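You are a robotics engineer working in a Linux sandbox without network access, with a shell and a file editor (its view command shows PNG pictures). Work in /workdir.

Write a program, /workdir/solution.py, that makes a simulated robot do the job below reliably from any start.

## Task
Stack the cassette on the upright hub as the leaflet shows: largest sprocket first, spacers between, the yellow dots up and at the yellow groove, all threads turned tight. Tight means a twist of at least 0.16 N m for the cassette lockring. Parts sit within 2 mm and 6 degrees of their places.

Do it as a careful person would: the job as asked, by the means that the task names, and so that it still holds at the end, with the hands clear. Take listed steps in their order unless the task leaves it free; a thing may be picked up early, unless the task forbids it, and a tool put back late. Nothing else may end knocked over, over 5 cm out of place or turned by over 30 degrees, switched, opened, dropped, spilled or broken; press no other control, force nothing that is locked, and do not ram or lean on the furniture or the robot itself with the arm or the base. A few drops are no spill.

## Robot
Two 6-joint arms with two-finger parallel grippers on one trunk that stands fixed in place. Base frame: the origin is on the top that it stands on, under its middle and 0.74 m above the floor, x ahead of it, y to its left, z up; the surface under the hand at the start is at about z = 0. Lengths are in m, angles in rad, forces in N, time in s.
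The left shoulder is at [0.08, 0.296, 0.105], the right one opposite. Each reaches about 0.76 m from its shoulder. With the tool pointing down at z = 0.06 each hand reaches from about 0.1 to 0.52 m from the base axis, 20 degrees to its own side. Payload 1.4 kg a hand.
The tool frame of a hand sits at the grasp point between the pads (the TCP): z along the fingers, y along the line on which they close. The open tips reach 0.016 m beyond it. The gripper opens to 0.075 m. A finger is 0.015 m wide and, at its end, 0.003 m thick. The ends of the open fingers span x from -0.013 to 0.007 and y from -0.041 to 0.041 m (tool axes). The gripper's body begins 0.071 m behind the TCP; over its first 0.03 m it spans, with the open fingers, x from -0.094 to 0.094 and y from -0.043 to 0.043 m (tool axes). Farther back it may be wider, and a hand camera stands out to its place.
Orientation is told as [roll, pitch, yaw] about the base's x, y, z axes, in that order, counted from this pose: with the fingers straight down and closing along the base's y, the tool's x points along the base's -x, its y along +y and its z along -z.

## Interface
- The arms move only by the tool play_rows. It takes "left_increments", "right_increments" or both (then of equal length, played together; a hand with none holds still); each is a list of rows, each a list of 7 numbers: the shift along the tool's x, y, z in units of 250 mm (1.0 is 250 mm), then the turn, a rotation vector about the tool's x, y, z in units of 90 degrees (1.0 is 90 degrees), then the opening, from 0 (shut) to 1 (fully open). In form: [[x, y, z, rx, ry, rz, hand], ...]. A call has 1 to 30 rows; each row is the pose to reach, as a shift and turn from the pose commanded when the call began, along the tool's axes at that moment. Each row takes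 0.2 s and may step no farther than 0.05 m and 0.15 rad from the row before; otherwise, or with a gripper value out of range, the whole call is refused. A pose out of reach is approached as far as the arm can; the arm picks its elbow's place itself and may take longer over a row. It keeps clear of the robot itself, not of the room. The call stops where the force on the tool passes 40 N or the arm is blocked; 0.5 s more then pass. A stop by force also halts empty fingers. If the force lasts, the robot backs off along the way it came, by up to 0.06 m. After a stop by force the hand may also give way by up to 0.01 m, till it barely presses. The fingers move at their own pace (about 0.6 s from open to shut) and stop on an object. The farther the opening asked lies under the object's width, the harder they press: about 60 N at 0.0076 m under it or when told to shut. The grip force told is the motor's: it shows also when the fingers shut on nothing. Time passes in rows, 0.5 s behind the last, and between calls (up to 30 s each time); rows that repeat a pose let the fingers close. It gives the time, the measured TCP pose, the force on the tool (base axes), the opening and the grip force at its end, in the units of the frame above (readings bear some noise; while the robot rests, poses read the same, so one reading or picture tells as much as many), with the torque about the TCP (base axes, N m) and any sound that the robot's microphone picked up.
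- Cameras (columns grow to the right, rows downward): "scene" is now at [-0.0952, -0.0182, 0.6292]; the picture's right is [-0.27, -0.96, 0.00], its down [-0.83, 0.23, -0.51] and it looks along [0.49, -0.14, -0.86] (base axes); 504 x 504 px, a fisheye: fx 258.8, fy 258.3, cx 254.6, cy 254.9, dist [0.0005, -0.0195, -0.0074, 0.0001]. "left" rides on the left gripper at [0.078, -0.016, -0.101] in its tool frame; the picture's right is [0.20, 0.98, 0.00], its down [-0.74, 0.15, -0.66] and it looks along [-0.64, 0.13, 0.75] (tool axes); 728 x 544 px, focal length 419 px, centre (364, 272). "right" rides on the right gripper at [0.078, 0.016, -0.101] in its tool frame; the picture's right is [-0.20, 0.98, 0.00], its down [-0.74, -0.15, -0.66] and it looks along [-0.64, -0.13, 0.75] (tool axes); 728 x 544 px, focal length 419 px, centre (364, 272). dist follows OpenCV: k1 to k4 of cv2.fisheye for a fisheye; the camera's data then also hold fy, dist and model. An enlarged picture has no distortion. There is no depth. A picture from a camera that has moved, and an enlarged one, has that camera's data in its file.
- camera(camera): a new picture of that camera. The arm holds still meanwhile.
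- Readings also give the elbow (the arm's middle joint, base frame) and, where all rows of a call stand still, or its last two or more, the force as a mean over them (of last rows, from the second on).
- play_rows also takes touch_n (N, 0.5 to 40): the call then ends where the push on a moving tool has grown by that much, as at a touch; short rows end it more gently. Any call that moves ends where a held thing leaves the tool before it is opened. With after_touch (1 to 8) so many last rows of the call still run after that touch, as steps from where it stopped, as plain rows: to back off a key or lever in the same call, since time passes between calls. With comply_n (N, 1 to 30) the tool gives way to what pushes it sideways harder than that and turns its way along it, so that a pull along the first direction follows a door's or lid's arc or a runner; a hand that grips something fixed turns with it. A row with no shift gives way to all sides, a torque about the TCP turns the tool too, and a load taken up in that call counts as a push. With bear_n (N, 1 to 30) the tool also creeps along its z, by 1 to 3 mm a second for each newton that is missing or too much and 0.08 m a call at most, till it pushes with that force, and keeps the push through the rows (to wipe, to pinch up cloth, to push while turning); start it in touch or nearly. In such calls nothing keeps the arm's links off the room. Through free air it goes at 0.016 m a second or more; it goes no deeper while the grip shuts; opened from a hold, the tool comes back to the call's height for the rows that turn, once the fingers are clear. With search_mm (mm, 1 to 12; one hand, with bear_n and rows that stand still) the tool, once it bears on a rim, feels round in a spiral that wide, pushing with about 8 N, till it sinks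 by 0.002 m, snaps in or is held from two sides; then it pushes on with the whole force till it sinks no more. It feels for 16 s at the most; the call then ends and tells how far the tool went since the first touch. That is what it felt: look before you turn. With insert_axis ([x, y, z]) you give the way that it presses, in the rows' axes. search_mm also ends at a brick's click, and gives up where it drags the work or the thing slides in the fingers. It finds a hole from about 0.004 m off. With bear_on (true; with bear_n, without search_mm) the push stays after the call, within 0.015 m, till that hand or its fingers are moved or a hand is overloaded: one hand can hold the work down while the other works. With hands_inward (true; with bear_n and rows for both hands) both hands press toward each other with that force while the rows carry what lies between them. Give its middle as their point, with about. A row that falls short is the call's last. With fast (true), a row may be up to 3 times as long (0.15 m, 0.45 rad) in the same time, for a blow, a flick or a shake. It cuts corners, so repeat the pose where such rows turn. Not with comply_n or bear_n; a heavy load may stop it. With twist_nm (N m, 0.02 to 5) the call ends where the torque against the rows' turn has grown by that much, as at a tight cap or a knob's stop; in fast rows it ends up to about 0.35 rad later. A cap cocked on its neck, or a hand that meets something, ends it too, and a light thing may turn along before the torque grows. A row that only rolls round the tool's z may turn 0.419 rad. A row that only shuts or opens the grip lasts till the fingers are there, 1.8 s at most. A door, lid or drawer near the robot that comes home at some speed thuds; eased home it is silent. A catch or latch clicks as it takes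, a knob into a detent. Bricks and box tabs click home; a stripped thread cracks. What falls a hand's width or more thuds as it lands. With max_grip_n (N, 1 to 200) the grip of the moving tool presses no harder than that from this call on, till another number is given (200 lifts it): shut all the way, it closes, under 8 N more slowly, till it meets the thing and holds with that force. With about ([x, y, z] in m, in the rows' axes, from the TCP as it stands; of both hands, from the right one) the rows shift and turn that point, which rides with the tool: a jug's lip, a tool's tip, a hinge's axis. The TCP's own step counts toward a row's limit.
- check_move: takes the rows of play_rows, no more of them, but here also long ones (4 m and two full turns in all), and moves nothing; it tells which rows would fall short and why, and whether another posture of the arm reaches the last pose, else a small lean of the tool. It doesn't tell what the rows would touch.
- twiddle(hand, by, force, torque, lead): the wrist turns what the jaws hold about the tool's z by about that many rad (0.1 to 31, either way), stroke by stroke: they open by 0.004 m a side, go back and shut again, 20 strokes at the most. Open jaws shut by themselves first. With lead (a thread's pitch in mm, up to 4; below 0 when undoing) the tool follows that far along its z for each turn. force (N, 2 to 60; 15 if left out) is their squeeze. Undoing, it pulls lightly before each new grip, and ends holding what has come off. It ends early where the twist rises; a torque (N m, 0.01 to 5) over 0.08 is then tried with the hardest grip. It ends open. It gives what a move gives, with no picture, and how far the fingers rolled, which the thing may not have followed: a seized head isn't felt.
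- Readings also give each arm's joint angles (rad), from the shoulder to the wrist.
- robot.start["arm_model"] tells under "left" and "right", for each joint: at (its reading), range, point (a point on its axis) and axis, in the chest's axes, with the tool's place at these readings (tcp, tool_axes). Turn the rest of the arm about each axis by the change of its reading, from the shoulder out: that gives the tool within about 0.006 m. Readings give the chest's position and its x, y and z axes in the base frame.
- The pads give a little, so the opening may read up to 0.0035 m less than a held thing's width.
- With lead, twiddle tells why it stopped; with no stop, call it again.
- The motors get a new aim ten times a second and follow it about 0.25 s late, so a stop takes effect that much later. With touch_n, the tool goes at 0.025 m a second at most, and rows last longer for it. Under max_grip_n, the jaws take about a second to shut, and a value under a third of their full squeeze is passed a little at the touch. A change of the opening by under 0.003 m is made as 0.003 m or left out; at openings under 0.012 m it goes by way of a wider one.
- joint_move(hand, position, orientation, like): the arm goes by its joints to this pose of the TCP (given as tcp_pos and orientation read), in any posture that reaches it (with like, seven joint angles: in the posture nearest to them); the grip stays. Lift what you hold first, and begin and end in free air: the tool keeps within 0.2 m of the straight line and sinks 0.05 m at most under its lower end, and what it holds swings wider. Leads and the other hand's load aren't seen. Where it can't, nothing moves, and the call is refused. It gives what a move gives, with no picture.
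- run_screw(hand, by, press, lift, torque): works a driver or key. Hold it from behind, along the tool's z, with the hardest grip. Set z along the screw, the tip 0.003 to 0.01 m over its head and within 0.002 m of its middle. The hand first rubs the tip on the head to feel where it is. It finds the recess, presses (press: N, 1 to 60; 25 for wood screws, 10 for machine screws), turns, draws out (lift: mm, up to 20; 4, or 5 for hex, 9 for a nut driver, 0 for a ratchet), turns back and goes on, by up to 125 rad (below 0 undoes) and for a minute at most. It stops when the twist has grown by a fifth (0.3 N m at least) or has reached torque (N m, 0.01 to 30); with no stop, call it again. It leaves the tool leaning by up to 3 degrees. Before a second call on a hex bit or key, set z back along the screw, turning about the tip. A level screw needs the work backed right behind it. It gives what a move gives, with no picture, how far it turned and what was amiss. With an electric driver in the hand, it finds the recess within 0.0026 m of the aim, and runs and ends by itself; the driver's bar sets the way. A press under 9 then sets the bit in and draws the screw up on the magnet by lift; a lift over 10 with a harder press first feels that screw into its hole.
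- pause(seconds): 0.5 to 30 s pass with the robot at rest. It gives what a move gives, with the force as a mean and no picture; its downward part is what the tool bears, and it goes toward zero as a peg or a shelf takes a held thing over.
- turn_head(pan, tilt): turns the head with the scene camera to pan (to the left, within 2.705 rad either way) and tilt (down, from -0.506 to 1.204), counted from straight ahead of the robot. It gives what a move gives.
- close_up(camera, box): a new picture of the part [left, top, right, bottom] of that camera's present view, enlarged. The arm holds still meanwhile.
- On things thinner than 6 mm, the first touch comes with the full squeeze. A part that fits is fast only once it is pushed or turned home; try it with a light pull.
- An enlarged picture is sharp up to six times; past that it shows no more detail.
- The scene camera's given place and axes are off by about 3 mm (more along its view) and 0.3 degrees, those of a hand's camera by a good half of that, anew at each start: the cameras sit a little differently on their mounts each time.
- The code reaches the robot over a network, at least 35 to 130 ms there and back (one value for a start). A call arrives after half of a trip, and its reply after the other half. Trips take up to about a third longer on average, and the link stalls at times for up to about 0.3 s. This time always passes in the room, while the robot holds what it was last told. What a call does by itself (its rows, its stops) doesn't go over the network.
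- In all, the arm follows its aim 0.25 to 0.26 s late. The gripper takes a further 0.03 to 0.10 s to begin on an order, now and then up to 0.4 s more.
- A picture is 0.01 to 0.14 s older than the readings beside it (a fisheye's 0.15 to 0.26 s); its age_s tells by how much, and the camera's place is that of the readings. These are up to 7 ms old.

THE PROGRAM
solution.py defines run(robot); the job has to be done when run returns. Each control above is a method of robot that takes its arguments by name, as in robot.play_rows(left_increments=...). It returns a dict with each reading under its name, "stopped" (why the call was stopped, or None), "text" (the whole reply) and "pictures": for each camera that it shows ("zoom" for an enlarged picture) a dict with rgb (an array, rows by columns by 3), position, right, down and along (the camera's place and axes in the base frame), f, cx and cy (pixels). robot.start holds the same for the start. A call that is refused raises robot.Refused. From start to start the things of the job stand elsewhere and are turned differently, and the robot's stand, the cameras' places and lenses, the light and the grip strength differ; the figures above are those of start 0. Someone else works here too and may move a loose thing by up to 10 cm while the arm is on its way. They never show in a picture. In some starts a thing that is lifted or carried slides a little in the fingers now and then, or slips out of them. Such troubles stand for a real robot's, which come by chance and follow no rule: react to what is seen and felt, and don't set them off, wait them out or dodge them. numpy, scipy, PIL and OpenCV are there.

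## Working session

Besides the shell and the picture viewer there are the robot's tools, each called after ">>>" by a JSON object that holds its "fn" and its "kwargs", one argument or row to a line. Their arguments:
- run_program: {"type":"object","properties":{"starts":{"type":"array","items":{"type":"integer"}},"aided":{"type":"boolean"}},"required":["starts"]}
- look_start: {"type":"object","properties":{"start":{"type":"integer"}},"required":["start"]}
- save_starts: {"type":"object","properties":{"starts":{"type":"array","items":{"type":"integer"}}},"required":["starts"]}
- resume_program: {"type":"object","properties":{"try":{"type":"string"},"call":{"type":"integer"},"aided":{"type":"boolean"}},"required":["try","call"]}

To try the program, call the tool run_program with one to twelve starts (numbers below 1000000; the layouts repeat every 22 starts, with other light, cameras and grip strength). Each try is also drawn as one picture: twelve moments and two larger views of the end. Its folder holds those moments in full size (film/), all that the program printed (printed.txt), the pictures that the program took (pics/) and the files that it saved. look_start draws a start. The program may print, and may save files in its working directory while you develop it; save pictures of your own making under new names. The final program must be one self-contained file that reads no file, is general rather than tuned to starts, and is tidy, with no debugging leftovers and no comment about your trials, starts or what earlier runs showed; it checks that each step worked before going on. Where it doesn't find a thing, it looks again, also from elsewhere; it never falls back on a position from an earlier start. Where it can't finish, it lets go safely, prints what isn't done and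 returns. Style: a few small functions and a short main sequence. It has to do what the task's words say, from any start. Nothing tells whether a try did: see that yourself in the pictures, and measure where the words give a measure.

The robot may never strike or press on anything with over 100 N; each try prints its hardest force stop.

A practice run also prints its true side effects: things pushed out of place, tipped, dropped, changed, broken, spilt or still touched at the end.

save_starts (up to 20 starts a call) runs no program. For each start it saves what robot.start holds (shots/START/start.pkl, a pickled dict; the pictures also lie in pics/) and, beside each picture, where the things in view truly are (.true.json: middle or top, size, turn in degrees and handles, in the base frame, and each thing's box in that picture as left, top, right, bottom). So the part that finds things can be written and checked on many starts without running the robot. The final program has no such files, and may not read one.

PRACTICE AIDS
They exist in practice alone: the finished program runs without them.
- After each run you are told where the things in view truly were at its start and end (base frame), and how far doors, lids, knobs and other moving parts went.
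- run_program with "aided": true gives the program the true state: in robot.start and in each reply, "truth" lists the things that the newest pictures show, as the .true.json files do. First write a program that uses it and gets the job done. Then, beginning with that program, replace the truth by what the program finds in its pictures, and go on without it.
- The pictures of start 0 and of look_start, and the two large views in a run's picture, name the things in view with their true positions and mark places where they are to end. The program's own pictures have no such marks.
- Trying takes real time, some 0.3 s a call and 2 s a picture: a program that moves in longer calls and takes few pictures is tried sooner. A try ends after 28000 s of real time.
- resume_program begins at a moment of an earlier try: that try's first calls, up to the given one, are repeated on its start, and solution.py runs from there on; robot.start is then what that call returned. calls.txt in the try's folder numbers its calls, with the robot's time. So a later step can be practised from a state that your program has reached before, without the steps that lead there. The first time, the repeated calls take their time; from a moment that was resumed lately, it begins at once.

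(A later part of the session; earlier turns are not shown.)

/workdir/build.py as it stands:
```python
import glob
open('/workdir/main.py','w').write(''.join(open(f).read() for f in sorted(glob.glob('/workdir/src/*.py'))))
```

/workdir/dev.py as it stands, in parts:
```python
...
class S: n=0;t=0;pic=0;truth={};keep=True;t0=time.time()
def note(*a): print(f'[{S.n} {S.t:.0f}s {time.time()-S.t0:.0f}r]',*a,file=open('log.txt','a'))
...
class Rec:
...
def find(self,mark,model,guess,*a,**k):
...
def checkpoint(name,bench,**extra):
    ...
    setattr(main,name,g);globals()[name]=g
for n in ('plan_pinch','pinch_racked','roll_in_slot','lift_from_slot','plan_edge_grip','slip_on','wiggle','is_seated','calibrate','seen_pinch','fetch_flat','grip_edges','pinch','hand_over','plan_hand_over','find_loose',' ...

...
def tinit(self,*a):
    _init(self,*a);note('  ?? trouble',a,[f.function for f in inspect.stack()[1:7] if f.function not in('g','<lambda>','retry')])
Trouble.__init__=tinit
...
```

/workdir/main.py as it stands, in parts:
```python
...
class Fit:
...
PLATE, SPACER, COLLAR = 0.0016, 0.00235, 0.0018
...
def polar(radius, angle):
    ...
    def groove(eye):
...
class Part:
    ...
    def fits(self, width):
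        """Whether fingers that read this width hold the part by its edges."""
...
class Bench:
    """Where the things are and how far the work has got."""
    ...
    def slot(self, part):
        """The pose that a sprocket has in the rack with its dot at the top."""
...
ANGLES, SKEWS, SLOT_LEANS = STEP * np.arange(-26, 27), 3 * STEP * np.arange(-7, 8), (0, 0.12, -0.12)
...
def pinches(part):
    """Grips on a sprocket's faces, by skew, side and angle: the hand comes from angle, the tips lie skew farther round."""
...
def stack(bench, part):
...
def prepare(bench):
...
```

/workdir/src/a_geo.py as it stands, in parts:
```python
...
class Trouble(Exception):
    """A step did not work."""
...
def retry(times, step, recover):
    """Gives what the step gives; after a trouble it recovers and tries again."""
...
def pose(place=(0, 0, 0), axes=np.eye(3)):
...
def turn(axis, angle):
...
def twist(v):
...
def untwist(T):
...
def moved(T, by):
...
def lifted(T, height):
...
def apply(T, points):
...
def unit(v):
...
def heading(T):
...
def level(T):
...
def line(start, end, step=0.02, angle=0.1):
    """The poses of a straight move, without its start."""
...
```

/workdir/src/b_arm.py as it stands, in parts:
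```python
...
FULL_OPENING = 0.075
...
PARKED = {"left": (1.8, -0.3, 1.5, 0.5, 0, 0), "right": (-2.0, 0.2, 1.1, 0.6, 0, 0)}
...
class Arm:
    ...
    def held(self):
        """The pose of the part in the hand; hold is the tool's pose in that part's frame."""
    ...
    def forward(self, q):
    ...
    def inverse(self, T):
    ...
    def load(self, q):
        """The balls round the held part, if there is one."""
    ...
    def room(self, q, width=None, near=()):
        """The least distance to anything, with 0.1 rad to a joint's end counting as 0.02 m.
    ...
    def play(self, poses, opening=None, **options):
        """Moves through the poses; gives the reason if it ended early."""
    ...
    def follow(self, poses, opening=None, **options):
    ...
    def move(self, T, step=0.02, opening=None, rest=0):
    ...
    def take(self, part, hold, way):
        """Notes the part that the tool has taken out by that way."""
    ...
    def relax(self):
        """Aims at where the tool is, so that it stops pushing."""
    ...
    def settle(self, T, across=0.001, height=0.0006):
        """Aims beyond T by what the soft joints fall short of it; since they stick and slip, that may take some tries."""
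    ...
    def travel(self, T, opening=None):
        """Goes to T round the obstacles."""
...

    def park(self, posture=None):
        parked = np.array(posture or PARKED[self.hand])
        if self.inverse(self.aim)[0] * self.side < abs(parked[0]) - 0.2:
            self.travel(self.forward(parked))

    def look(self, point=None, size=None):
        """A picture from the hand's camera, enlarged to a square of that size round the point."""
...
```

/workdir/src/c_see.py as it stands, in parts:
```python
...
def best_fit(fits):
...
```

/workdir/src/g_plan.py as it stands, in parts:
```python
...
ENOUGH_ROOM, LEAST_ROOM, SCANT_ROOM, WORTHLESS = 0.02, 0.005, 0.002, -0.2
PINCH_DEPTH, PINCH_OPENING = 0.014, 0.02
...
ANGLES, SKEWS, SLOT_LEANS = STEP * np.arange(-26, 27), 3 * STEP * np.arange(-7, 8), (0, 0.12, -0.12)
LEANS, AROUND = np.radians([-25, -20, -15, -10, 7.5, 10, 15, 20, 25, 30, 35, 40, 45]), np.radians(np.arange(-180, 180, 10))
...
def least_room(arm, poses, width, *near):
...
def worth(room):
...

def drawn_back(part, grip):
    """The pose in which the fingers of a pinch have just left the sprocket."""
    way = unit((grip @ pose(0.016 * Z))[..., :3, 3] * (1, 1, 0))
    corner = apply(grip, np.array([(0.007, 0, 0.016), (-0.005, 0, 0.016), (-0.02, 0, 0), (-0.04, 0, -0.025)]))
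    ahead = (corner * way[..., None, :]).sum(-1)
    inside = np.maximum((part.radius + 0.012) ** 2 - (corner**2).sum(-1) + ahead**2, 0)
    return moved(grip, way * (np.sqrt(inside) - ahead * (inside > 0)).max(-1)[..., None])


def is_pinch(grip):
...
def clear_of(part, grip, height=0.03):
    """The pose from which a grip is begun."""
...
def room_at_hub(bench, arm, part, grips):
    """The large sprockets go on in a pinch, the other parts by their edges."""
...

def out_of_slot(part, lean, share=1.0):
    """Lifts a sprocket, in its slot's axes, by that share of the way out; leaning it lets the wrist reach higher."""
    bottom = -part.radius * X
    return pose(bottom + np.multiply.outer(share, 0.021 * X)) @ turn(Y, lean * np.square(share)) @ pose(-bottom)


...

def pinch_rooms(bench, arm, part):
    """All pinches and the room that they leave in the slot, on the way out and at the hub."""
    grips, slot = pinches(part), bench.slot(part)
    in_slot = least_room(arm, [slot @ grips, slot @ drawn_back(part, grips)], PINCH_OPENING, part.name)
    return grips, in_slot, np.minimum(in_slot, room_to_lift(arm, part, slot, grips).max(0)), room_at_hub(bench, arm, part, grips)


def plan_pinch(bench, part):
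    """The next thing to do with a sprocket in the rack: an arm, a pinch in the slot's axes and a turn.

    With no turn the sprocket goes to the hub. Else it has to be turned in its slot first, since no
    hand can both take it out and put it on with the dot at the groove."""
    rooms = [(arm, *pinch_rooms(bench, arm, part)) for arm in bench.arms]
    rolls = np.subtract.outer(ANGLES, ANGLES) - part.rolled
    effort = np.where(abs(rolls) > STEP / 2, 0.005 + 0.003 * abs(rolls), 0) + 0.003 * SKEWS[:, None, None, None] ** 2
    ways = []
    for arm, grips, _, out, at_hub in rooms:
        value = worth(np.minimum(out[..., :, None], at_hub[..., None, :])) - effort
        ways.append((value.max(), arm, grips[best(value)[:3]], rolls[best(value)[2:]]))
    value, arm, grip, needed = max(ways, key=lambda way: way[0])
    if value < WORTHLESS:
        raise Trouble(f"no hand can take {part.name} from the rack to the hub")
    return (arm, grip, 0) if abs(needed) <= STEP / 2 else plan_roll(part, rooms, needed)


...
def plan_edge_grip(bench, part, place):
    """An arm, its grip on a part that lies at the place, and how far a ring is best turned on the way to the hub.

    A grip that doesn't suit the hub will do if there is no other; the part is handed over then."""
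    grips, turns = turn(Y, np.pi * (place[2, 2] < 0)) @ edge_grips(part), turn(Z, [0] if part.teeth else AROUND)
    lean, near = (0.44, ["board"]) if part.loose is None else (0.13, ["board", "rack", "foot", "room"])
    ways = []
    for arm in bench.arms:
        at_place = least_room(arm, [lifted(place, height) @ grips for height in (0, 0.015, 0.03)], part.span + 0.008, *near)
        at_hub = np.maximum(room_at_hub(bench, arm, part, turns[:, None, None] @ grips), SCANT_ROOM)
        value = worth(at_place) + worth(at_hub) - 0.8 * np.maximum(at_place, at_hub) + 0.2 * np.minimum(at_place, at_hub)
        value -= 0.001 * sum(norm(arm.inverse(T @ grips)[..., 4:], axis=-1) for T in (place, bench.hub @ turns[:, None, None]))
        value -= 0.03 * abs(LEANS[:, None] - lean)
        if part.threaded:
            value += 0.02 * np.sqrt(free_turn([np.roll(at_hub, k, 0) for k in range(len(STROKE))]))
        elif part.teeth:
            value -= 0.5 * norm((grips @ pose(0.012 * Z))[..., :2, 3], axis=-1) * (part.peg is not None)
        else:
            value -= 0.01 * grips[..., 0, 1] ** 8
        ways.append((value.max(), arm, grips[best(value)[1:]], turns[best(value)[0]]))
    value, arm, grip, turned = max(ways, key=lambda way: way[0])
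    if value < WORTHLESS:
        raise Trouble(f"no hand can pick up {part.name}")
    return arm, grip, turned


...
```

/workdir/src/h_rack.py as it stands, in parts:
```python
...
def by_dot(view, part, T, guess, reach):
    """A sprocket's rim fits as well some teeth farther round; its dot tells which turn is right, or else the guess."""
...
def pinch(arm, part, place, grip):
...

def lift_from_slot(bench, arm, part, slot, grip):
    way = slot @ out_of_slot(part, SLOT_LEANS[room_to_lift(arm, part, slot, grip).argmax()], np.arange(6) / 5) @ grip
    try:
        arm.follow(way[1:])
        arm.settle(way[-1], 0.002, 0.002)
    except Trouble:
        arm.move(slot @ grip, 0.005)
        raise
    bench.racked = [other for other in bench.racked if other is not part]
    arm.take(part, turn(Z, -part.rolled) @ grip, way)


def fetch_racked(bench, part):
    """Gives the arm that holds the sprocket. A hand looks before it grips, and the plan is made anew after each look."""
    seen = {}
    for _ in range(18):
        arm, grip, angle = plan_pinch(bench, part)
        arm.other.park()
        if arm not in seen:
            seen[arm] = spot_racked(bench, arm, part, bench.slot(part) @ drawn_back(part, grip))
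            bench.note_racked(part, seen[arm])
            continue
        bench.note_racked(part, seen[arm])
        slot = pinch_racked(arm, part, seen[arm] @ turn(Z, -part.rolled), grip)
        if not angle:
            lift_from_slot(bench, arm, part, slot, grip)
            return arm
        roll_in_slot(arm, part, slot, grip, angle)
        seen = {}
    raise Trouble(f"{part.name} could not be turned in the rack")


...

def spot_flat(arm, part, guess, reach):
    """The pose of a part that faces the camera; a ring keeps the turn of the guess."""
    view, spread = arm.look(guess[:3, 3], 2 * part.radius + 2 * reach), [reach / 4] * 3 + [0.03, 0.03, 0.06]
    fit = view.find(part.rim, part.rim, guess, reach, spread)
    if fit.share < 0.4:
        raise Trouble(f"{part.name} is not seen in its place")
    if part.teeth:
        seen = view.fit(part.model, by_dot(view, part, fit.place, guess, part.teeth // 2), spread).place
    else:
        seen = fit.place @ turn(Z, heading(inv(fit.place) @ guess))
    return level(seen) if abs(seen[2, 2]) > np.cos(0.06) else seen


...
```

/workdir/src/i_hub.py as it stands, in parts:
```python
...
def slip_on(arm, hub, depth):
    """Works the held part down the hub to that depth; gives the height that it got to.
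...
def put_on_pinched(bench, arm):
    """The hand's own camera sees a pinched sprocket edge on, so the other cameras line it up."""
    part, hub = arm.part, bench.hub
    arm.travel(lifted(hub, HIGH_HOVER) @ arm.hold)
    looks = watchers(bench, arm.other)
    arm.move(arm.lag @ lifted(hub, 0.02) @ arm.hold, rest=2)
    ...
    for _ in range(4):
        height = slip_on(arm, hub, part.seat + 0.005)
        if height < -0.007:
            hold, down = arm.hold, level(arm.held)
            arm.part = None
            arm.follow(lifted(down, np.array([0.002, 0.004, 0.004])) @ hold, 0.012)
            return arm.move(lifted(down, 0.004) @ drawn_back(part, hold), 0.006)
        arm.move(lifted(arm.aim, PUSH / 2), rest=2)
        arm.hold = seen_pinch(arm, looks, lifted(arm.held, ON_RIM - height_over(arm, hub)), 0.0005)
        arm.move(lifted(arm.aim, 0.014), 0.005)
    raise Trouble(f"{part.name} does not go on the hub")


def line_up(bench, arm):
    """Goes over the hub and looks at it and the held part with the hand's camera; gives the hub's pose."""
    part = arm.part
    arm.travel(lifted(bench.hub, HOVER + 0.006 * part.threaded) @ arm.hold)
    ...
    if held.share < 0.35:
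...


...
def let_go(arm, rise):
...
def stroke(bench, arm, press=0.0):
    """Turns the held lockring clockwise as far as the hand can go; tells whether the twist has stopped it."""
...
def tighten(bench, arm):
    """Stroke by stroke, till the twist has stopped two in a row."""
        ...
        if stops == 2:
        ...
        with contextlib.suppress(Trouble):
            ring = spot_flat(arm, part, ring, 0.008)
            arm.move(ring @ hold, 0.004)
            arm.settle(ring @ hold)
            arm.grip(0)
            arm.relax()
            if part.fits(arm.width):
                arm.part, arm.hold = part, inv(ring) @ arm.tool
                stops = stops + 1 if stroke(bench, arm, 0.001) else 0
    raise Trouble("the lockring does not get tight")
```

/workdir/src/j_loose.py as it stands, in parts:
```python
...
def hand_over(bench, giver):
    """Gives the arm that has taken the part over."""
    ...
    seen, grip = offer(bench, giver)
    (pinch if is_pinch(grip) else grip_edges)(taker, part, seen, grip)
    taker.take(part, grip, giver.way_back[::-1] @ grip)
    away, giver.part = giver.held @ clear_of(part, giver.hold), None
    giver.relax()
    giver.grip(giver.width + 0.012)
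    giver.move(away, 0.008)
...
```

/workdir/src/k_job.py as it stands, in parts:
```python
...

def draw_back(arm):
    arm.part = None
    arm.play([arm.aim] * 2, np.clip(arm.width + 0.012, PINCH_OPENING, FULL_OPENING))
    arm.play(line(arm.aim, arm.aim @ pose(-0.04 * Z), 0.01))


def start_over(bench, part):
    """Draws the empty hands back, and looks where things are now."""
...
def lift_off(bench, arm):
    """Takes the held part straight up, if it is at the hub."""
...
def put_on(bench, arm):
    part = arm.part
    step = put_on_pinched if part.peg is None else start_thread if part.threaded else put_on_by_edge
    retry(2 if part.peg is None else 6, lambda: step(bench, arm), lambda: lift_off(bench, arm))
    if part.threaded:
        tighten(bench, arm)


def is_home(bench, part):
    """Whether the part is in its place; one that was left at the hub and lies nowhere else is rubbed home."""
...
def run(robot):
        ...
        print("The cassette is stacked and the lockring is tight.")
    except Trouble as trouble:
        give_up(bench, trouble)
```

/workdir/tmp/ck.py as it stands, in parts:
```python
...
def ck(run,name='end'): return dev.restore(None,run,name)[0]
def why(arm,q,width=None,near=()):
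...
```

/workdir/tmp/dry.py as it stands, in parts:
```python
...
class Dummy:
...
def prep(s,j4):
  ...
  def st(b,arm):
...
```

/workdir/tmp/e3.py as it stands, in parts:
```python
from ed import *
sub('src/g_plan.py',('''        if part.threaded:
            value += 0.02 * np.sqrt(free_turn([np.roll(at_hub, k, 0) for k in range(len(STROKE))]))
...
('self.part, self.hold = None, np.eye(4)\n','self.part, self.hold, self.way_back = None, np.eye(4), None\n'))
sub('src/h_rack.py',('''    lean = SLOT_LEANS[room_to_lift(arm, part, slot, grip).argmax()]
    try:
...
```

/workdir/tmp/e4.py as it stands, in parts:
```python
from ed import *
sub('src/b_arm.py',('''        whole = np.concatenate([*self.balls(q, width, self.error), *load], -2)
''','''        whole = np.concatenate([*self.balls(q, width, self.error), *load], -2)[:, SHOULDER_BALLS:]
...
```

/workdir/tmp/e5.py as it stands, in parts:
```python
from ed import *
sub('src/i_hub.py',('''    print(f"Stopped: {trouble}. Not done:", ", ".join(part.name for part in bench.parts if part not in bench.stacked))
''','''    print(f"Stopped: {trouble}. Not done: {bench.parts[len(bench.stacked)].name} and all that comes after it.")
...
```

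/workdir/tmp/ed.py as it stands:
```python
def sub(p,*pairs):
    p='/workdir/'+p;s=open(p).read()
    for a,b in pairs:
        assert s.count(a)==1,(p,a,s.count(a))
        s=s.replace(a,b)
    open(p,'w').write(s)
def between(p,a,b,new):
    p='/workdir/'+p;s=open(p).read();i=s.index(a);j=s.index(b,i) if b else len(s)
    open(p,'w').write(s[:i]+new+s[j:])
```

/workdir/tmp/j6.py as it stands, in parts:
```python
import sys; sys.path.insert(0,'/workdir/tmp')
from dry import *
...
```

```bash
cd /workdir && cp -r src tmp/src_068 && grep -h "spot_flat share" runs/0{45,63}_*/log.txt | awk '{print $7}' | sort -n | awk '{a[NR]=$1} END{print NR, a[1],a[5],a[6],a[7],a[10],a[15],a[int(NR/10)],a[int(NR/2)]}'; cat > tmp/e1.py <<'E'
import sys; sys.path.insert(0,'/workdir/tmp')
from ed import *
between('src/g_plan.py','def drawn_back(','    corner =','''def drawn_back(part, grip, aside=0.0):
    """The pose in which the fingers of a pinch have just left the sprocket, outward or that far aside."""
    way = apply(turn(Z, aside), unit((grip @ pose(0.016 * Z))[..., None, :3, 3] * (1, 1, 0)))[..., 0, :]
''')
between('src/g_plan.py','def out_of_slot(','def pinch_rooms(','''def out_of_slot(part, lean):
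    """The steps, in its slot's axes, by which a sprocket leaves it; leaning it at last lets the wrist reach higher."""
    bottom = -part.radius * X
    return pose(bottom + np.outer((0, 0.006, 0.012, 0.017, 0.021), X)) @ turn(Y, lean * np.array([0, 0, 0, 0.5, 1])) @ pose(-bottom)


def room_to_lift(arm, part, slot, grips):
    """For each of the leans; since a leaning sprocket may wedge, that never counts as roomy."""
    rooms = [least_room(arm, [slot @ step @ grips for step in out_of_slot(part, lean)[2::2]], PLATE, part.name) for lean in SLOT_LEANS]
    return np.array([np.minimum(room, LEAST_ROOM) if lean else room for lean, room in zip(SLOT_LEANS, rooms)])


''')
between('src/h_rack.py','def lift_from_slot(','def fetch_racked(','''def lift_from_slot(bench, arm, part, slot, grip):
    """Step by step, as the arm sags under the sprocket."""
    way = slot @ out_of_slot(part, SLOT_LEANS[room_to_lift(arm, part, slot, grip).argmax()]) @ grip
    try:
        for step in way[1:]:
            arm.move(arm.lag @ step, 0.004)
            arm.settle(step, 0.003, 0.003)
    except Trouble:
        arm.barred.append(arm.inverse(way[0]))
        arm.move(way[0], 0.005)
        raise
    bench.racked = [other for other in bench.racked if other is not part]
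    arm.take(part, turn(Z, -part.rolled) @ grip, way)


''')
between('src/h_rack.py','def spot_flat(',None,'''TILTS = twist(np.c_[np.zeros((12, 3)), polar(np.tile((0.25, 0.5), 6), np.arange(12) * np.pi / 6)])


def spot_flat(arm, part, guess, reach):
    """The pose of a part that faces the camera, even if it hangs askew; a ring keeps the turn of the guess."""
    view, shifts = arm.look(guess[:3, 3], 2 * part.radius + 2 * reach), [reach / 4] * 3
    fit = view.find(part.rim, part.rim, guess, reach, shifts + [0.03, 0.03, 0.06])
    if fit.share < 0.48:
        fit = best_fit(view.find(part.rim, part.rim, tilted, reach, shifts + [0.12] * 3) for tilted in [guess, *guess @ TILTS])
    if fit.share < 0.43:
        raise Trouble(f"{part.name} is not seen in its place")
    if part.teeth:
        return view.fit(part.model, by_dot(view, part, fit.place, guess, part.teeth // 2), shifts + [0.03, 0.03, 0.06]).place
    return fit.place @ turn(Z, heading(inv(fit.place) @ guess))


def grip_edges(arm, part, T):
    """Lightly at first: the soft joints may still creep, and a hard grip that sits too high would flip the part."""
    for _ in range(4):
        with contextlib.suppress(Trouble):
            arm.settle(T)
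        arm.follow([arm.tool] * 2, part.span - 0.003)
        if abs(arm.tool - T)[2, 3] < 0.001:
            break
        arm.grip(part.span + 0.008)
    arm.grip(0)
    arm.relax()
    if not part.fits(arm.width):
        raise Trouble(f"the fingers have missed {part.name}")


def approach(arm, part, place, grip):
    close = place @ clear_of(part, grip, 0.008)
    arm.follow([*line(arm.aim, close, 0.01), *line(close, place @ grip, 0.004)])


def hover_over(bench, part, place):
    """Looks at a part from where its grip begins, and plans anew if it lies otherwise; gives its pose and the plan."""
    for _ in range(4):
        arm, grip, turned = plan_edge_grip(bench, part, place)
        arm.other.park()
        arm.travel(place @ clear_of(part, grip), part.span + 0.008)
        guess, place = place, spot_flat(arm, part, place, 0.022)
        if norm(untwist(inv(guess) @ place)[3:]) < 0.15:
            return place, arm, grip, turned
    raise Trouble(f"{part.name} is not seen clearly")


def fetch_flat(bench, part):
    """Gives the arm that holds the part."""
    guess = bench.board @ part.peg if part.loose is None else part.loose
    place, arm, grip, turned = hover_over(bench, part, guess)
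    if part.loose is None and place[2, 2] > np.cos(0.1):
        bench.board = moved(bench.board, (place - guess)[:3, 3])
    approach(arm, part, place, grip)
    grip_edges(arm, part, place @ grip)
    way = lifted(arm.aim, np.arange(6) * 0.006)
    arm.take(part, turned @ grip, way)
    arm.follow(way[1:])
    return arm
''')
sub('src/g_plan.py',('''        value -= 0.03 * abs(LEANS[:, None] - lean)
''','''        value -= 0.03 * abs(LEANS[:, None] - lean) + 0.1 * abs(place @ grips)[..., 2, 1]
'''))
sub('src/i_hub.py',('''        height = slip_on(arm, hub, part.seat + 0.005)
        if height < -0.007:
            hold, down = arm.hold, level(arm.held)
            arm.part = None
            arm.follow(lifted(down, np.array([0.002, 0.004, 0.004])) @ hold, 0.012)
            return arm.move(lifted(down, 0.004) @ drawn_back(part, hold), 0.006)
''','''        if slip_on(arm, hub, part.seat + 0.005) < -0.007:
            return
'''),
('''def line_up(bench, arm):''','''def leave_pinched(bench, arm):
    """Lets the sprocket slide down the last bit, and draws the fingers off it by the roomiest way."""
    part, down, arm.part = arm.part, level(arm.held), None
    arm.follow(lifted(down, np.array([0.002, 0.004, 0.004])) @ arm.hold, 0.012)
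    ways = lifted(down, 0.004) @ drawn_back(part, arm.hold, np.array([0, 0.4, -0.4, 0.8, -0.8]))
    arm.move(ways[least_room(arm, [ways], 0.012, "hub").argmax()], 0.006)


def line_up(bench, arm):'''),
('''        raise Trouble(f"{part.name} does not go on the hub")
    let_go(arm, 0.012 - part.seat)
''','''        raise Trouble(f"{part.name} does not go on the hub")


def leave_edges(bench, arm):
    let_go(arm, 0.012 - arm.part.seat)
'''),
('''            ring = spot_flat(arm, part, ring, 0.008)
            arm.move(ring @ hold, 0.004)
            arm.settle(ring @ hold)
            arm.grip(0)
            arm.relax()
            if part.fits(arm.width):
                arm.part, arm.hold = part, inv(ring) @ arm.tool
                stops = stops + 1 if stroke(bench, arm, 0.001) else 0
''','''            ring = level(spot_flat(arm, part, ring, 0.008))
            arm.move(ring @ hold, 0.004)
            grip_edges(arm, part, ring @ hold)
            arm.part, arm.hold = part, inv(ring) @ arm.tool
            stops = stops + 1 if stroke(bench, arm, 0.001) else 0
'''))
sub('src/j_loose.py',('''    (pinch if is_pinch(grip) else grip_edges)(taker, part, seen, grip)
''','''    if is_pinch(grip):
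        pinch(taker, part, seen, grip)
    else:
        taker.travel(seen @ clear_of(part, grip), part.span + 0.008)
        seen = spot_flat(taker, part, seen, 0.012)
        approach(taker, part, seen, grip)
        grip_edges(taker, part, seen @ grip)
'''))
sub('src/k_job.py',('''    step = put_on_pinched if part.peg is None else start_thread if part.threaded else put_on_by_edge
    retry(2 if part.peg is None else 6, lambda: step(bench, arm), lambda: lift_off(bench, arm))
    if part.threaded:
        tighten(bench, arm)
''','''    step = put_on_pinched if part.peg is None else start_thread if part.threaded else put_on_by_edge
    retry(3 if part.peg is None else 6, lambda: step(bench, arm), lambda: lift_off(bench, arm))
    if part.threaded:
        return tighten(bench, arm)
    with contextlib.suppress(Trouble):
        (leave_pinched if part.peg is None else leave_edges)(bench, arm)
'''),
('''def draw_back(arm):
    arm.part = None
    arm.play([arm.aim] * 2, np.clip(arm.width + 0.012, PINCH_OPENING, FULL_OPENING))
    arm.play(line(arm.aim, arm.aim @ pose(-0.04 * Z), 0.01))
''','''def draw_back(arm):
    """Opens the fingers and takes them out of whatever they are at."""
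    arm.part = None
    arm.play([arm.aim] * 2, np.clip(arm.width + 0.012, PINCH_OPENING, FULL_OPENING))
    if not arm.parked():
        arm.play(line(arm.aim, arm.aim @ pose(-0.04 * Z), 0.01))
'''),
('''    except Trouble as trouble:
        give_up''','''    except Exception as trouble:
        give_up'''))
sub('src/b_arm.py',('''    def park(self, posture=None):
        parked = np.array(posture or PARKED[self.hand])
        if self.inverse(self.aim)[0] * self.side < abs(parked[0]) - 0.2:
            self.travel(self.forward(parked))
''','''    def parked(self, posture=None):
        return self.inverse(self.aim)[0] * self.side > abs((posture or PARKED[self.hand])[0]) - 0.2

    def park(self, posture=None):
        if not self.parked(posture):
            self.travel(self.forward(np.array(posture or PARKED[self.hand])))
'''))
E
python3 tmp/e1.py && python3 build.py && sed -i "s/'grip_edges','pinch'/'grip_edges','leave_pinched','pinch'/" dev.py && time python3 tmp/j6.py 1 | cut -d')' -f2
```

```text
440 0.23 0.52 0.52 0.54 0.55 0.57 0.61 0.7
 l0 k90 h14 l7 | l0 k75 h15 l16 | l0 k45 h15 l16
 r1 k90 h15 l20 | r1 k75 h13 l20 | l2 k15 h15 l20
 r1 k-60 h20 l20 | l0 k75 h15 l15 | l0 k45 h16 l17
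 l0 k-75 h14 l14 | l1 k15 h14 l17 | l1 k0 h17 l20
 l6 k90 h-9 l5* | l1 k-60 h20 l20 | l1 k0 h17 l20
 l1 k30 h20 l20 | l1 k15 h20 l20 | l1 k0 h17 l20
 l1 k60 h20 l20 | l1 k0 h19 l20 | l0 k60 h15 l16
 l1 k30 h20 l20 | l1 k15 h20 l20 | l1 k0 h17 l20
 l1 k30 h20 l20 | l1 k15 h20 l20 | l1 k0 h17 l20
 X | r3 k75 h17 l12 | l0 k60 h14 l17
 l1 k15 h13 l19 | l1 k0 h14 l20 | l1 k0 h17 l20
 r2 k75 h20 l20 | l1 k15 h14 l17 | l1 k0 h17 l20
 l1 k60 h20 l20 | l0 k60 h18 l17 | l0 k45 h16 l20
 r4 k75 h17 l20 | l0 k90 h15 l16 | l0 k60 h15 l17
 l1 k30 h20 l20 | l1 k15 h20 l20 | l1 k0 h17 l20
 r2 k75 h20 l20 | l1 k0 h13 l18 | r2 k0 h17 l20
 r0 k90 h6 l20 | r0 k90 h11 l20 | r0 k90 h12 l20
 l0 k90 h20 l20 | l1 k-15 h17 l18 | l0 k60 h15 l20
 l2 k15 h13 l13 | l1 k0 h17 l19 | l1 k0 h17 l20
 l1 k30 h20 l20 | l1 k15 h20 l20 | l1 k0 h17 l20
 l0 k90 h20 l18 | l0 k75 h17 l19 | l0 k60 h15 l19
 l1 k30 h20 l20 | l1 k15 h20 l20 | l1 k15 h17 l18
real	0m24.059s
user	0m44.351s
sys	0m0.301s
```

```bash
cd /workdir && cat > tmp/t2.py <<'E'
import sys; sys.path.insert(0,'/workdir/tmp')
from dry import *
from ck import why
for s in (9,4):
    b=prep(s,0);part=b.parts[0];slot=b.slot(part)
    print('layout',s,'slot',slot[:3,3].round(3),'hub',b.hub[:3,3].round(3))
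    for arm in b.arms:
        grips,in_slot,out,at_hub=pinch_rooms(b,arm,part)
        steps={l:[least_room(arm,[slot@st@grips],PLATE,part.name) for st in out_of_slot(part,l)] for l in SLOT_LEANS}
        for k in range(len(SKEWS)):
            for sd in (0,1):
                h=np.flatnonzero(at_hub[k,sd]>0.003);i=np.flatnonzero(in_slot[k,sd]>0.003)
                if len(h) and len(i):
                    j=i[np.argmax(np.max([steps[l][4][k,sd,i]+steps[l][2][k,sd,i] for l in SLOT_LEANS],0))]
                    print(arm.hand,'skew',round(np.degrees(SKEWS[k])),'side',sd,'hub',np.degrees(ANGLES[h[[0,-1]]]).round(),round(at_hub[k,sd].max()*1e3),'slot',np.degrees(ANGLES[i[[0,-1]]]).round(),'best',round(np.degrees(ANGLES[j])),[[round(x[k,sd,j]*1e3) for x in steps[l]] for l in SLOT_LEANS],np.degrees(arm.inverse(slot@grips[k,sd,j])).round(),why(arm,arm.inverse(slot@out_of_slot(part,0)[4]@grips[k,sd,j]),PLATE,(part.name,))[1][:1])
E
python3 tmp/t2.py
```

```text
layout 9 slot [0.51 0.31 0.09] hub [0.31 0.12 0.16]
left skew 105 side 0 hub [-35.  10.] 19 slot [-35. -35.] best -35 [[3, -10, -10, -10, -10], [3, -10, -10, -10, -10], [3, -10, -10, 10, 19]] [ -1.  43.  47.  90.  35. -90.] [('play', -18.5)]
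layout 4 slot [ 0.39 -0.04  0.09] hub [ 0.31 -0.18  0.16]
left skew -105 side 1 hub [0. 5.] 7 slot [40. 75.] best 60 [[15, 19, 20, 20, 16], [15, 19, 20, -10, -10], [15, 19, 20, 20, 20]] [-35.  44.  52.  78. -60.  82.] [('play', 16.3)]
left skew -90 side 0 hub [-5.  0.] 10 slot [30. 70.] best 45 [[10, 12, 15, 18, 19], [10, 12, 15, 3, -10], [10, 12, 15, 15, 12]] [-32.  45.  57.  77. -45. -91.] [('play', 19.3)]
left skew -90 side 1 hub [0. 0.] 13 slot [55. 65.] best 60 [[16, 11, 6, 4, 3], [16, 11, 6, -10, -10], [16, 11, 6, 20, 20]] [-33.  45.  47.  84. -60.  85.] [('play', -2.3)]
left skew -75 side 0 hub [-15.   0.] 18 slot [40. 60.] best 50 [[20, 18, 14, 11, 8], [20, 18, 14, -10, -10], [20, 18, 14, 20, 20]] [-29.  46.  55.  82. -50. -87.] [('play', 8.0)]
left skew 60 side 0 hub [-55. -40.] 12 slot [30. 55.] best 45 [[19, 15, 12, 9, 7], [19, 15, 12, -10, -10], [19, 15, 12, 20, 20]] [-19.  53.  55.  83. -44. -74.] [('play', 6.9)]
left skew 60 side 1 hub [-60. -40.] 20 slot [35. 55.] best 50 [[13, 9, 5, 4, 3], [13, 9, 5, -10, -10], [13, 9, 5, 20, 18]] [-25.  49.  53.  85. -50.  98.] [('play', -1.1)]
left skew 75 side 0 hub [-60. -45.] 18 slot [15. 50.] best 40 [[20, 20, 20, 19, 17], [20, 20, 20, 4, -10], [20, 20, 20, 20, 20]] [-21.  51.  58.  79. -39. -77.] [('play', 16.9)]
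left skew 75 side 1 hub [-65. -45.] 20 slot [20. 50.] best 50 [[20, 20, 18, 15, 13], [20, 20, 18, -10, -10], [20, 20, 18, 18, 14]] [-26.  48.  57.  80. -50.  97.] [('play', 12.6)]
left skew 90 side 0 hub [-60. -45.] 20 slot [ 0. 40.] best 30 [[20, 20, 20, 20, 20], [20, 20, 20, 5, -10], [20, 20, 20, 20, 17]] [-24.  48.  59.  77. -30. -82.] [('play', 22.2)]
left skew 90 side 1 hub [-70. -10.] 10 slot [10. 45.] best 40 [[10, 13, 16, 19, 20], [10, 13, 16, 4, -10], [10, 13, 16, 14, 11]] [-30.  45.  59.  77. -40.  91.] [('fing/the 32 tooth sprocket', 21.3)]
left skew 105 side 0 hub [-65. -35.] 19 slot [-5. 25.] best 20 [[11, 13, 16, 18, 20], [11, 13, 16, 5, -10], [11, 13, 16, 14, 13]] [-27.  46.  59.  76. -20. -86.] [('fing/the 32 tooth sprocket', 19.8)]
right skew 60 side 0 hub [40. 50.] 5 slot [-40. -25.] best -35 [[20, 20, 20, 20, 20], [20, 20, 20, 20, 20], [20, 20, 20, 20, 20]] [ 36.  15.  85.  48.  13. -20.] [('fing/the 32 tooth sprocket', 37.8)]
right skew 75 side 0 hub [40. 55.] 10 slot [-45. -25.] best -40 [[15, 18, 20, 20, 20], [15, 18, 20, 20, 20], [15, 18, 20, 20, 20]] [ 35.  12.  92.  39.  15. -19.] [('cam/hub', 27.4)]
right skew 90 side 0 hub [35. 65.] 15 slot [-50. -25.] best -40 [[20, 20, 20, 20, 20], [20, 20, 20, 20, 20], [20, 20, 20, 20, 20]] [ 36.  15.  91.  37.  15. -18.] [('cam/hub', 29.4)]
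right skew 105 side 0 hub [35. 70.] 19 slot [-50. -20.] best -45 [[15, 20, 20, 20, 20], [15, 20, 20, 20, 20], [15, 20, 20, 20, 20]] [ 35.  12.  99.  27.  16. -17.] [('cam/hub', 24.9)]
```

```bash
cd /workdir && cat > tmp/e1.py <<'E'
import sys; sys.path.insert(0,'/workdir/tmp')
from ed import *
sub('src/g_plan.py',('''        value = worth(np.minimum(out[..., :, None], at_hub[..., None, :])) - effort
''','''        value = worth(np.minimum(out[..., :, None], np.maximum(at_hub, SCANT_ROOM)[..., None, :])) + 0.1 * out[..., None] - effort
'''),
('''    hand can both take it out and put it on with the dot at the groove."""''','''    hand can both take it out and put it on with the dot at the groove. If no turn helps, it is handed over."""'''),
('''raise Trouble(f"no hand can take {part.name} from the rack to the hub")''','''raise Trouble(f"no hand can take {part.name} from the rack")'''))
E
python3 tmp/e1.py && python3 build.py && cat > tmp/t3.py <<'E'
import sys; sys.path.insert(0,'/workdir/tmp')
from dry import *
_pr=main.plan_roll
def pr(part,rooms,needed): print('   needed',round(np.degrees(needed)));return _pr(part,rooms,needed)
main.plan_roll=pr
for s in (4,9,13):
    b=prep(s,0);part=b.parts[0]
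    for _ in range(8):
        arm,grip,ang=plan_pinch(b,part)
        back=-grip[:3,2];tip=(grip@pose(0.016*Z))[:3,3]
        print(s,arm.hand,'from',round(np.degrees(np.arctan2(back[1],back[0]))),'tip',round(np.degrees(np.arctan2(tip[1],tip[0]))),'side',round(grip[2,1]),'turn',round(np.degrees(ang)),'lift',room_to_lift(arm,part,b.slot(part),grip).round(3),'hub',room_at_hub(b,arm,part,turn(Z,-part.rolled)@grip).round(3))
        if not ang: break
        part.rolled+=ang
E
python3 tmp/t3.py; python3 tmp/dry.py 0 9
```

```text
   needed 95
4 right from -25 tip -40 side 1 turn 10 lift [0.02  0.005 0.005] hub -0.01
   needed 85
4 right from -25 tip -40 side 1 turn 10 lift [0.02  0.005 0.005] hub -0.01
   needed 75
4 right from -30 tip -30 side 1 turn 15 lift [0.02  0.005 0.005] hub -0.01
   needed 60
4 right from -30 tip -30 side 1 turn 15 lift [0.02  0.005 0.005] hub -0.01
   needed 45
4 right from -30 tip -30 side 1 turn 15 lift [0.02  0.005 0.005] hub -0.01
   needed 30
4 left from 10 tip 100 side 1 turn 25 lift [ 0.003 -0.01   0.005] hub 0.02
4 left from 40 tip 115 side 1 turn 0 lift [ 0.017 -0.01   0.005] hub 0.018
9 left from 0 tip -90 side 1 turn 0 lift [-0.01  -0.01   0.004] hub -0.01
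   needed -125
13 right from -50 tip -5 side 1 turn -30 lift [0.02  0.005 0.005] hub -0.01
   needed -95
13 right from -50 tip -5 side 1 turn -30 lift [0.02  0.005 0.005] hub -0.01
   needed -65
13 right from -50 tip -5 side 1 turn -30 lift [0.02  0.005 0.005] hub -0.01
   needed -35
13 right from -50 tip -5 side 1 turn -30 lift [0.02  0.005 0.005] hub -0.01
13 right from -55 tip 20 side 1 turn 0 lift [0.02  0.005 0.005] hub 0.017
9  @r l ~~~r l l r l r l r l r l r l r l r l lock r 70 lean35 rows 3951 57s
```

```bash
cd /workdir && cat > tmp/t2.py <<'E'
import sys; sys.path.insert(0,'/workdir/tmp')
from dry import *
from ck import why
st=pickle.load(open('/workdir/shots/0/start.pkl','rb'))
print([j['range'] for j in st['arm_model']['left']['joints']] if 'joints' in st['arm_model']['left'] else st['arm_model']['left'])
b=prep(9,0);part=b.parts[0];slot=b.slot(part)
for arm in b.arms:
    grips=pinches(part);q=arm.inverse(slot@grips);room=arm.room(q,PINCH_OPENING,(part.name,))
    ok=np.argwhere(room>0.002)
    print(arm.hand,len(ok))
    for k,sd,j in sorted(map(tuple,ok),key=lambda i:q[i][3])[:14]:
        print('  skew',round(np.degrees(SKEWS[k])),'side',sd,'from',round(np.degrees(ANGLES[j])),np.degrees(q[k,sd,j]).round(1),why(arm,q[k,sd,j],PINCH_OPENING,(part.name,)), 'back',round(1000*arm.room(arm.inverse(slot@drawn_back(part,grips[k,sd,j])),PINCH_OPENING,(part.name,))))
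E
python3 tmp/t2.py | cut -c1-260; grep -m12 "plan 36\|pinch\|lift_from" runs/063_start317/log.txt runs/041_start119/log.txt | cut -c1-200 | grep -v seen_pinch | head -16
```

```text
{'at': [0.20874, 0.4496, 0.0, 1.2624, 1.45368, 1.56678, 0.20892], 'range': [[-2.58309, 3.01942], [-1.53589, 2.05949], [0.0, 0.0], [0.03491, 3.05433], [-1.53589, 1.53589], [0.03491, 3.10669], [-2.05949, 2.05949]], 'point': [[0.06, 0.3, -0.0409], [0.0796, 0.2958
left 43
  skew -105 side 1 from -5 [-13.9  45.9  51.3  84.    4.9  76.3] (7.1, [('fing/the 32 tooth sprocket', 7.1), ('play', 15.6), ('hand/the 36 tooth sprocket', 16.2), ('cam/the 36 tooth sprocket', 17.3)]) back -12
  skew -105 side 1 from -10 [-15.4  47.4  51.2  84.1   9.6  74.6] (5.3, [('fore/clutter', 5.3), ('fing/the 32 tooth sprocket', 6.6), ('play', 15.3), ('fing/clutter', 15.5)]) back -28
  skew -105 side 1 from 0 [-12.1  44.7  51.2  84.1   0.   78.1] (7.6, [('fing/the 32 tooth sprocket', 7.6), ('play', 15.3), ('hand/the 36 tooth sprocket', 16.2), ('cam/the 36 tooth sprocket', 17.3)]) back 4
  skew -105 side 1 from 5 [-10.3  43.7  51.   84.4  -4.9  79.9] (8.0, [('fing/the 32 tooth sprocket', 8.0), ('play', 14.4), ('hand/the 36 tooth sprocket', 16.2), ('cam/the 36 tooth sprocket', 17.3)]) back 7
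  skew -105 side 1 from 10 [-8.3 43.  50.6 85.  -9.9 81.8] (8.4, [('fing/the 32 tooth sprocket', 8.4), ('play', 13.0), ('hand/the 36 tooth sprocket', 16.2), ('cam/the 36 tooth sprocket', 17.3)]) back 7
  skew 105 side 0 from -15 [  8.   43.1  49.1  85.5  14.8 -81.4] (2.3, [('fing/clutter', 2.3), ('hand/clutter', 3.3), ('fing/the 32 tooth sprocket', 8.7), ('play', 11.5)]) back -29
  skew -105 side 1 from 15 [ -6.3  42.6  50.   85.7 -14.9  83.8] (8.7, [('fing/the 32 tooth sprocket', 8.7), ('play', 10.9), ('hand/the 36 tooth sprocket', 16.2), ('cam/the 36 tooth sprocket', 17.3)]) back 7
  skew -90 side 0 from -5 [ -3.3  42.4  52.2  85.7   5.  -93. ] (6.2, [('fing/the 32 tooth sprocket', 6.2), ('hand/the 36 tooth sprocket', 9.7), ('play', 10.9), ('hand/the 32 tooth sprocket', 17.0)]) back -7
  skew -90 side 0 from 0 [ -1.3  42.2  52.   85.8  -0.  -91. ] (6.3, [('fing/the 32 tooth sprocket', 6.3), ('hand/the 36 tooth sprocket', 9.7), ('play', 10.7), ('hand/the 32 tooth sprocket', 16.9)]) back 4
  skew -90 side 0 from -10 [ -5.3  42.8  52.2  85.9  10.  -95.1] (6.0, [('fing/the 32 tooth sprocket', 6.0), ('hand/the 36 tooth sprocket', 9.7), ('play', 10.6), ('hand/the 32 tooth sprocket', 17.0)]) back -18
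  skew 105 side 0 from -20 [  6.   42.7  49.   86.1  19.9 -83.4] (9.0, [('fing/the 32 tooth sprocket', 9.0), ('play', 10.0), ('fing/clutter', 11.3), ('hand/clutter', 13.7)]) back -20
  skew -90 side 0 from 5 [  0.8  42.3  51.7  86.2  -5.  -89. ] (6.4, [('fing/the 32 tooth sprocket', 6.4), ('hand/the 36 tooth sprocket', 9.7), ('play', 9.8), ('hand/the 32 tooth sprocket', 16.8)]) back 7
  skew -90 side 0 from -15 [ -7.2  43.6  52.   86.3  14.9 -97.2] (5.8, [('fing/the 32 tooth sprocket', 5.8), ('cam/clutter', 7.9), ('play', 9.6), ('hand/the 36 tooth sprocket', 9.7)]) back -28
  skew 90 side 1 from -15 [-3.1 42.6 51.7 86.5 15.  87.1] (3.3, [('cam/clutter', 3.3), ('fing/the 32 tooth sprocket', 6.4), ('play', 9.1), ('hand/the 36 tooth sprocket', 9.7)]) back -30
right 0
runs/063_start317/log.txt:[26 75s 69r] plan 36 left from -5 tip 100 side 1 turn 0 rolled 0.0 0.9
runs/063_start317/log.txt:[28 82s 80r] plan 36 left from -5 tip 100 side 1 turn 0 rolled 0.1 0.5
runs/063_start317/log.txt:[40 98s 90r] pinch left P [506.2 365.7  89.5] lag [ 0.1  0.4 -0.7] [ 0.1 -0.   0. ] F [1.1, 0.0, 0.6] w 1.0 53.8
runs/063_start317/log.txt:[41 99s 91r] pinch_racked left P [506.1 365.7  89.4] lag [-0.3 -0.  -0.1] [ 0.  -0.1  0. ] F [0.5, 0.1, -0.7] w 1.0 53.9
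runs/063_start317/log.txt:[43 102s 96r] lift_from_slot left P [495.3 365.7 108. ] lag [-1.   1.2 -4.6] [0.2 1.  0.1] F [4.1, 0.7, -0.8] w 1.0 53.5
runs/063_start317/log.txt:[109 260s 248r] pinch left P [469.1 357.   93.8] lag [0.  0.5 0. ] [-0.   0.   0.1] F [2.3, 0.3, 1.0] w 1.0 53.9
runs/063_start317/log.txt:[110 260s 249r] pinch_racked left P [468.3 357.2  93.8] lag [ 0.3  0.2 -0. ] [ 0.   0.4 -0. ] F [1.3, -0.4, 1.1] w 1.0 54.5
runs/063_start317/log.txt:[112 263s 254r] lift_from_slot left P [457.7 356.5 112.6] lag [-0.   0.6 -4.9] [ 0.4  0.9 -0.1] F [0.9, 0.0, -1.4] w 1.0 53.5
runs/041_start119/log.txt:[26 66s 87r] plan 36 left from -5 tip 100 side 1 turn 0 rolled 0.0 0.2
runs/041_start119/log.txt:[40 86s 111r] pinch_racked left P [499.2 366.   89.9] lag [-0.4 -0.2 -0.3] [-0.   0.3  0. ] F [-6.1, -1.4, 0.1] w 1.2 53.4
runs/041_start119/log.txt:[43 89s 120r] lift_from_slot left P [489.1 366.3 109.2] lag [ 0.4  0.8 -6.2] [0.3 1.3 0.1] F [-0.5, 0.1, -1.3] w 1.2 54.5
runs/041_start119/log.txt:[103 220s 311r] pinch_racked left P [463.  355.9 104.9] lag [-0.1 -0.2  0.2] [-0.  0.  0.] F [3.7, 1.0, 1.0] w 0.9 54.5
runs/041_start119/log.txt:[105 222s 316r] lift_from_slot left P [450.7 355.9 124.3] lag [-0.7  0.1 -4. ] [0.1 0.9 0.2] F [4.3, 0.4, 2.4] w 0.9 54.3
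runs/041_start119/log.txt:[168 352s 491r] pinch_racked left P [424.1 336.1 116.1] lag [-0.3  0.4  0.4] [0.  0.1 0. ] F [3.1, 0.1, 0.1] w 0.9 53.8
runs/041_start119/log.txt:[169 354s 495r] lift_from_slot left P [411.7 336.5 134.6] lag [-0.1  0.2 -1.9] [0.1 0.6 0.2] F [3.0, -0.3, 0.0] w 0.9 53.8
```

```bash
cd /workdir && cat > tmp/e1.py <<'E'
import sys; sys.path.insert(0,'/workdir/tmp')
from ed import *
sub('src/g_plan.py',('''    return pose(bottom + np.outer((0, 0.006, 0.012, 0.017, 0.021), X)) @ turn(Y, lean * np.array([0, 0, 0, 0.5, 1])) @ pose(-bottom)
''','''    heights, leans = np.array([(0, 0.006, 0.012, 0.017, 0.021), (0, 0.15 * lean, 0.4 * lean, 0.7 * lean, lean)])
    return pose(bottom + np.outer(heights, X)) @ turn(Y, leans) @ pose(-bottom)
'''))
E
python3 tmp/e1.py && python3 build.py && cat > tmp/t3.py <<'E'
import sys; sys.path.insert(0,'/workdir/tmp')
from dry import *
from ck import ck
B=[(f'9 j4 {j}',prep(9,j)) for j in (-2,-1,0,1,2)]+[(r,ck(r,'0')) for r in ('063_start317','068_start317','068_start119')]
for s,b in B:
    part=b.parts[0]
    try: arm,grip,ang=plan_pinch(b,part)
    except Trouble as e: print(s,e);continue
    back=-grip[:3,2];tip=(grip@pose(0.016*Z))[:3,3]
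    print(s,b.slot(part)[:3,3].round(3),arm.hand,'from',round(np.degrees(np.arctan2(back[1],back[0]))),'tip',round(np.degrees(np.arctan2(tip[1],tip[0]))),'side',round(grip[2,1]),'turn',round(np.degrees(ang)),'lift',room_to_lift(arm,part,b.slot(part),grip)*1000,'hub',room_at_hub(b,arm,part,turn(Z,-part.rolled)@grip).round(3),np.degrees(arm.inverse(b.slot(part)@grip)).round())
E
python3 tmp/t3.py
```

```text
9 j4 -2 [0.51 0.31 0.09] left from 0 tip -90 side 1 turn 0 lift [-10. -10.   5.] hub -0.01 [ -1.  42.  52.  88.  -0. -91.]
9 j4 -1 [0.51 0.31 0.09] left from -35 tip 70 side 1 turn 0 lift [-10. -10.   5.] hub 0.007 [ -1.  43.  47.  91.  35. -90.]
9 j4 0 [0.51 0.31 0.09] left from -35 tip 70 side 1 turn 0 lift [-10. -10.   5.] hub 0.005 [ -1.  43.  47.  90.  35. -90.]
9 j4 1 [0.51 0.31 0.09] left from 10 tip -80 side 1 turn -5 lift [-10. -10.   5.] hub -0.01 [  3.  43.  51.  86. -10. -87.]
9 j4 2 [0.51 0.31 0.09] left from 20 tip -85 side -1 turn -15 lift [-10. -10.   5.] hub -0.01 [ -4.  42.  49.  85. -20.  86.]
063_start317 [0.5  0.3  0.09] left from -10 tip 95 side 1 turn 0 lift [-10. -10.   5.] hub 0.019 [  9.  45.  48.  87.  10. -78.]
068_start317 [0.5  0.3  0.09] left from -15 tip 90 side 1 turn 0 lift [-10. -10.   5.] hub 0.019 [  7.  44.  48.  88.  15. -80.]
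068_start119 [0.49 0.3  0.09] left from -20 tip 85 side 1 turn 0 lift [-10. -10.   5.] hub 0.014 [  5.  42.  50.  87.  20. -83.]
```

```bash
cd /workdir && cat > tmp/e1.py <<'E'
import sys; sys.path.insert(0,'/workdir/tmp')
from ed import *
sub('src/j_loose.py',('''giver.grip(giver.width + 0.012)''','''giver.grip(min(giver.width + PINCH_OPENING, FULL_OPENING))'''))
E
python3 tmp/e1.py && python3 build.py && cat > tmp/sol_hand.py <<'E'
import sys; sys.path.insert(0,'/workdir')
from dev import *
import traceback
_fetch=main.fetch
def fetch(bench,part):
    arm=_fetch(bench,part)
    if bench.parts.index(part)<2:
        for k in range(4):
            if k and room_at_hub(bench,arm,part,arm.hold)>0: break
            checkpoint(f'h{bench.parts.index(part)}{k}',bench)
            arm=retry(3,lambda:main.hand_over(bench,arm),lambda:draw_back(arm.other))
            bench.look(arm.held[:3,3],0.3)
    return arm
main.fetch=fetch
def run(robot):
    b=Bench(Rec(robot))
    try:
        prepare(b)
        for part in b.parts[:3]:
            checkpoint(str(b.parts.index(part)),b);S.verbose=False;stack(b,part)
    except Exception as e:
        note('TROUBLE',repr(e),[x.name for x in traceback.extract_tb(e.__traceback__) if x.name not in('g','<lambda>','retry')][1:]);checkpoint('end',b)
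E
cp tmp/sol_hand.py solution.py
```

```text
(no output)
```

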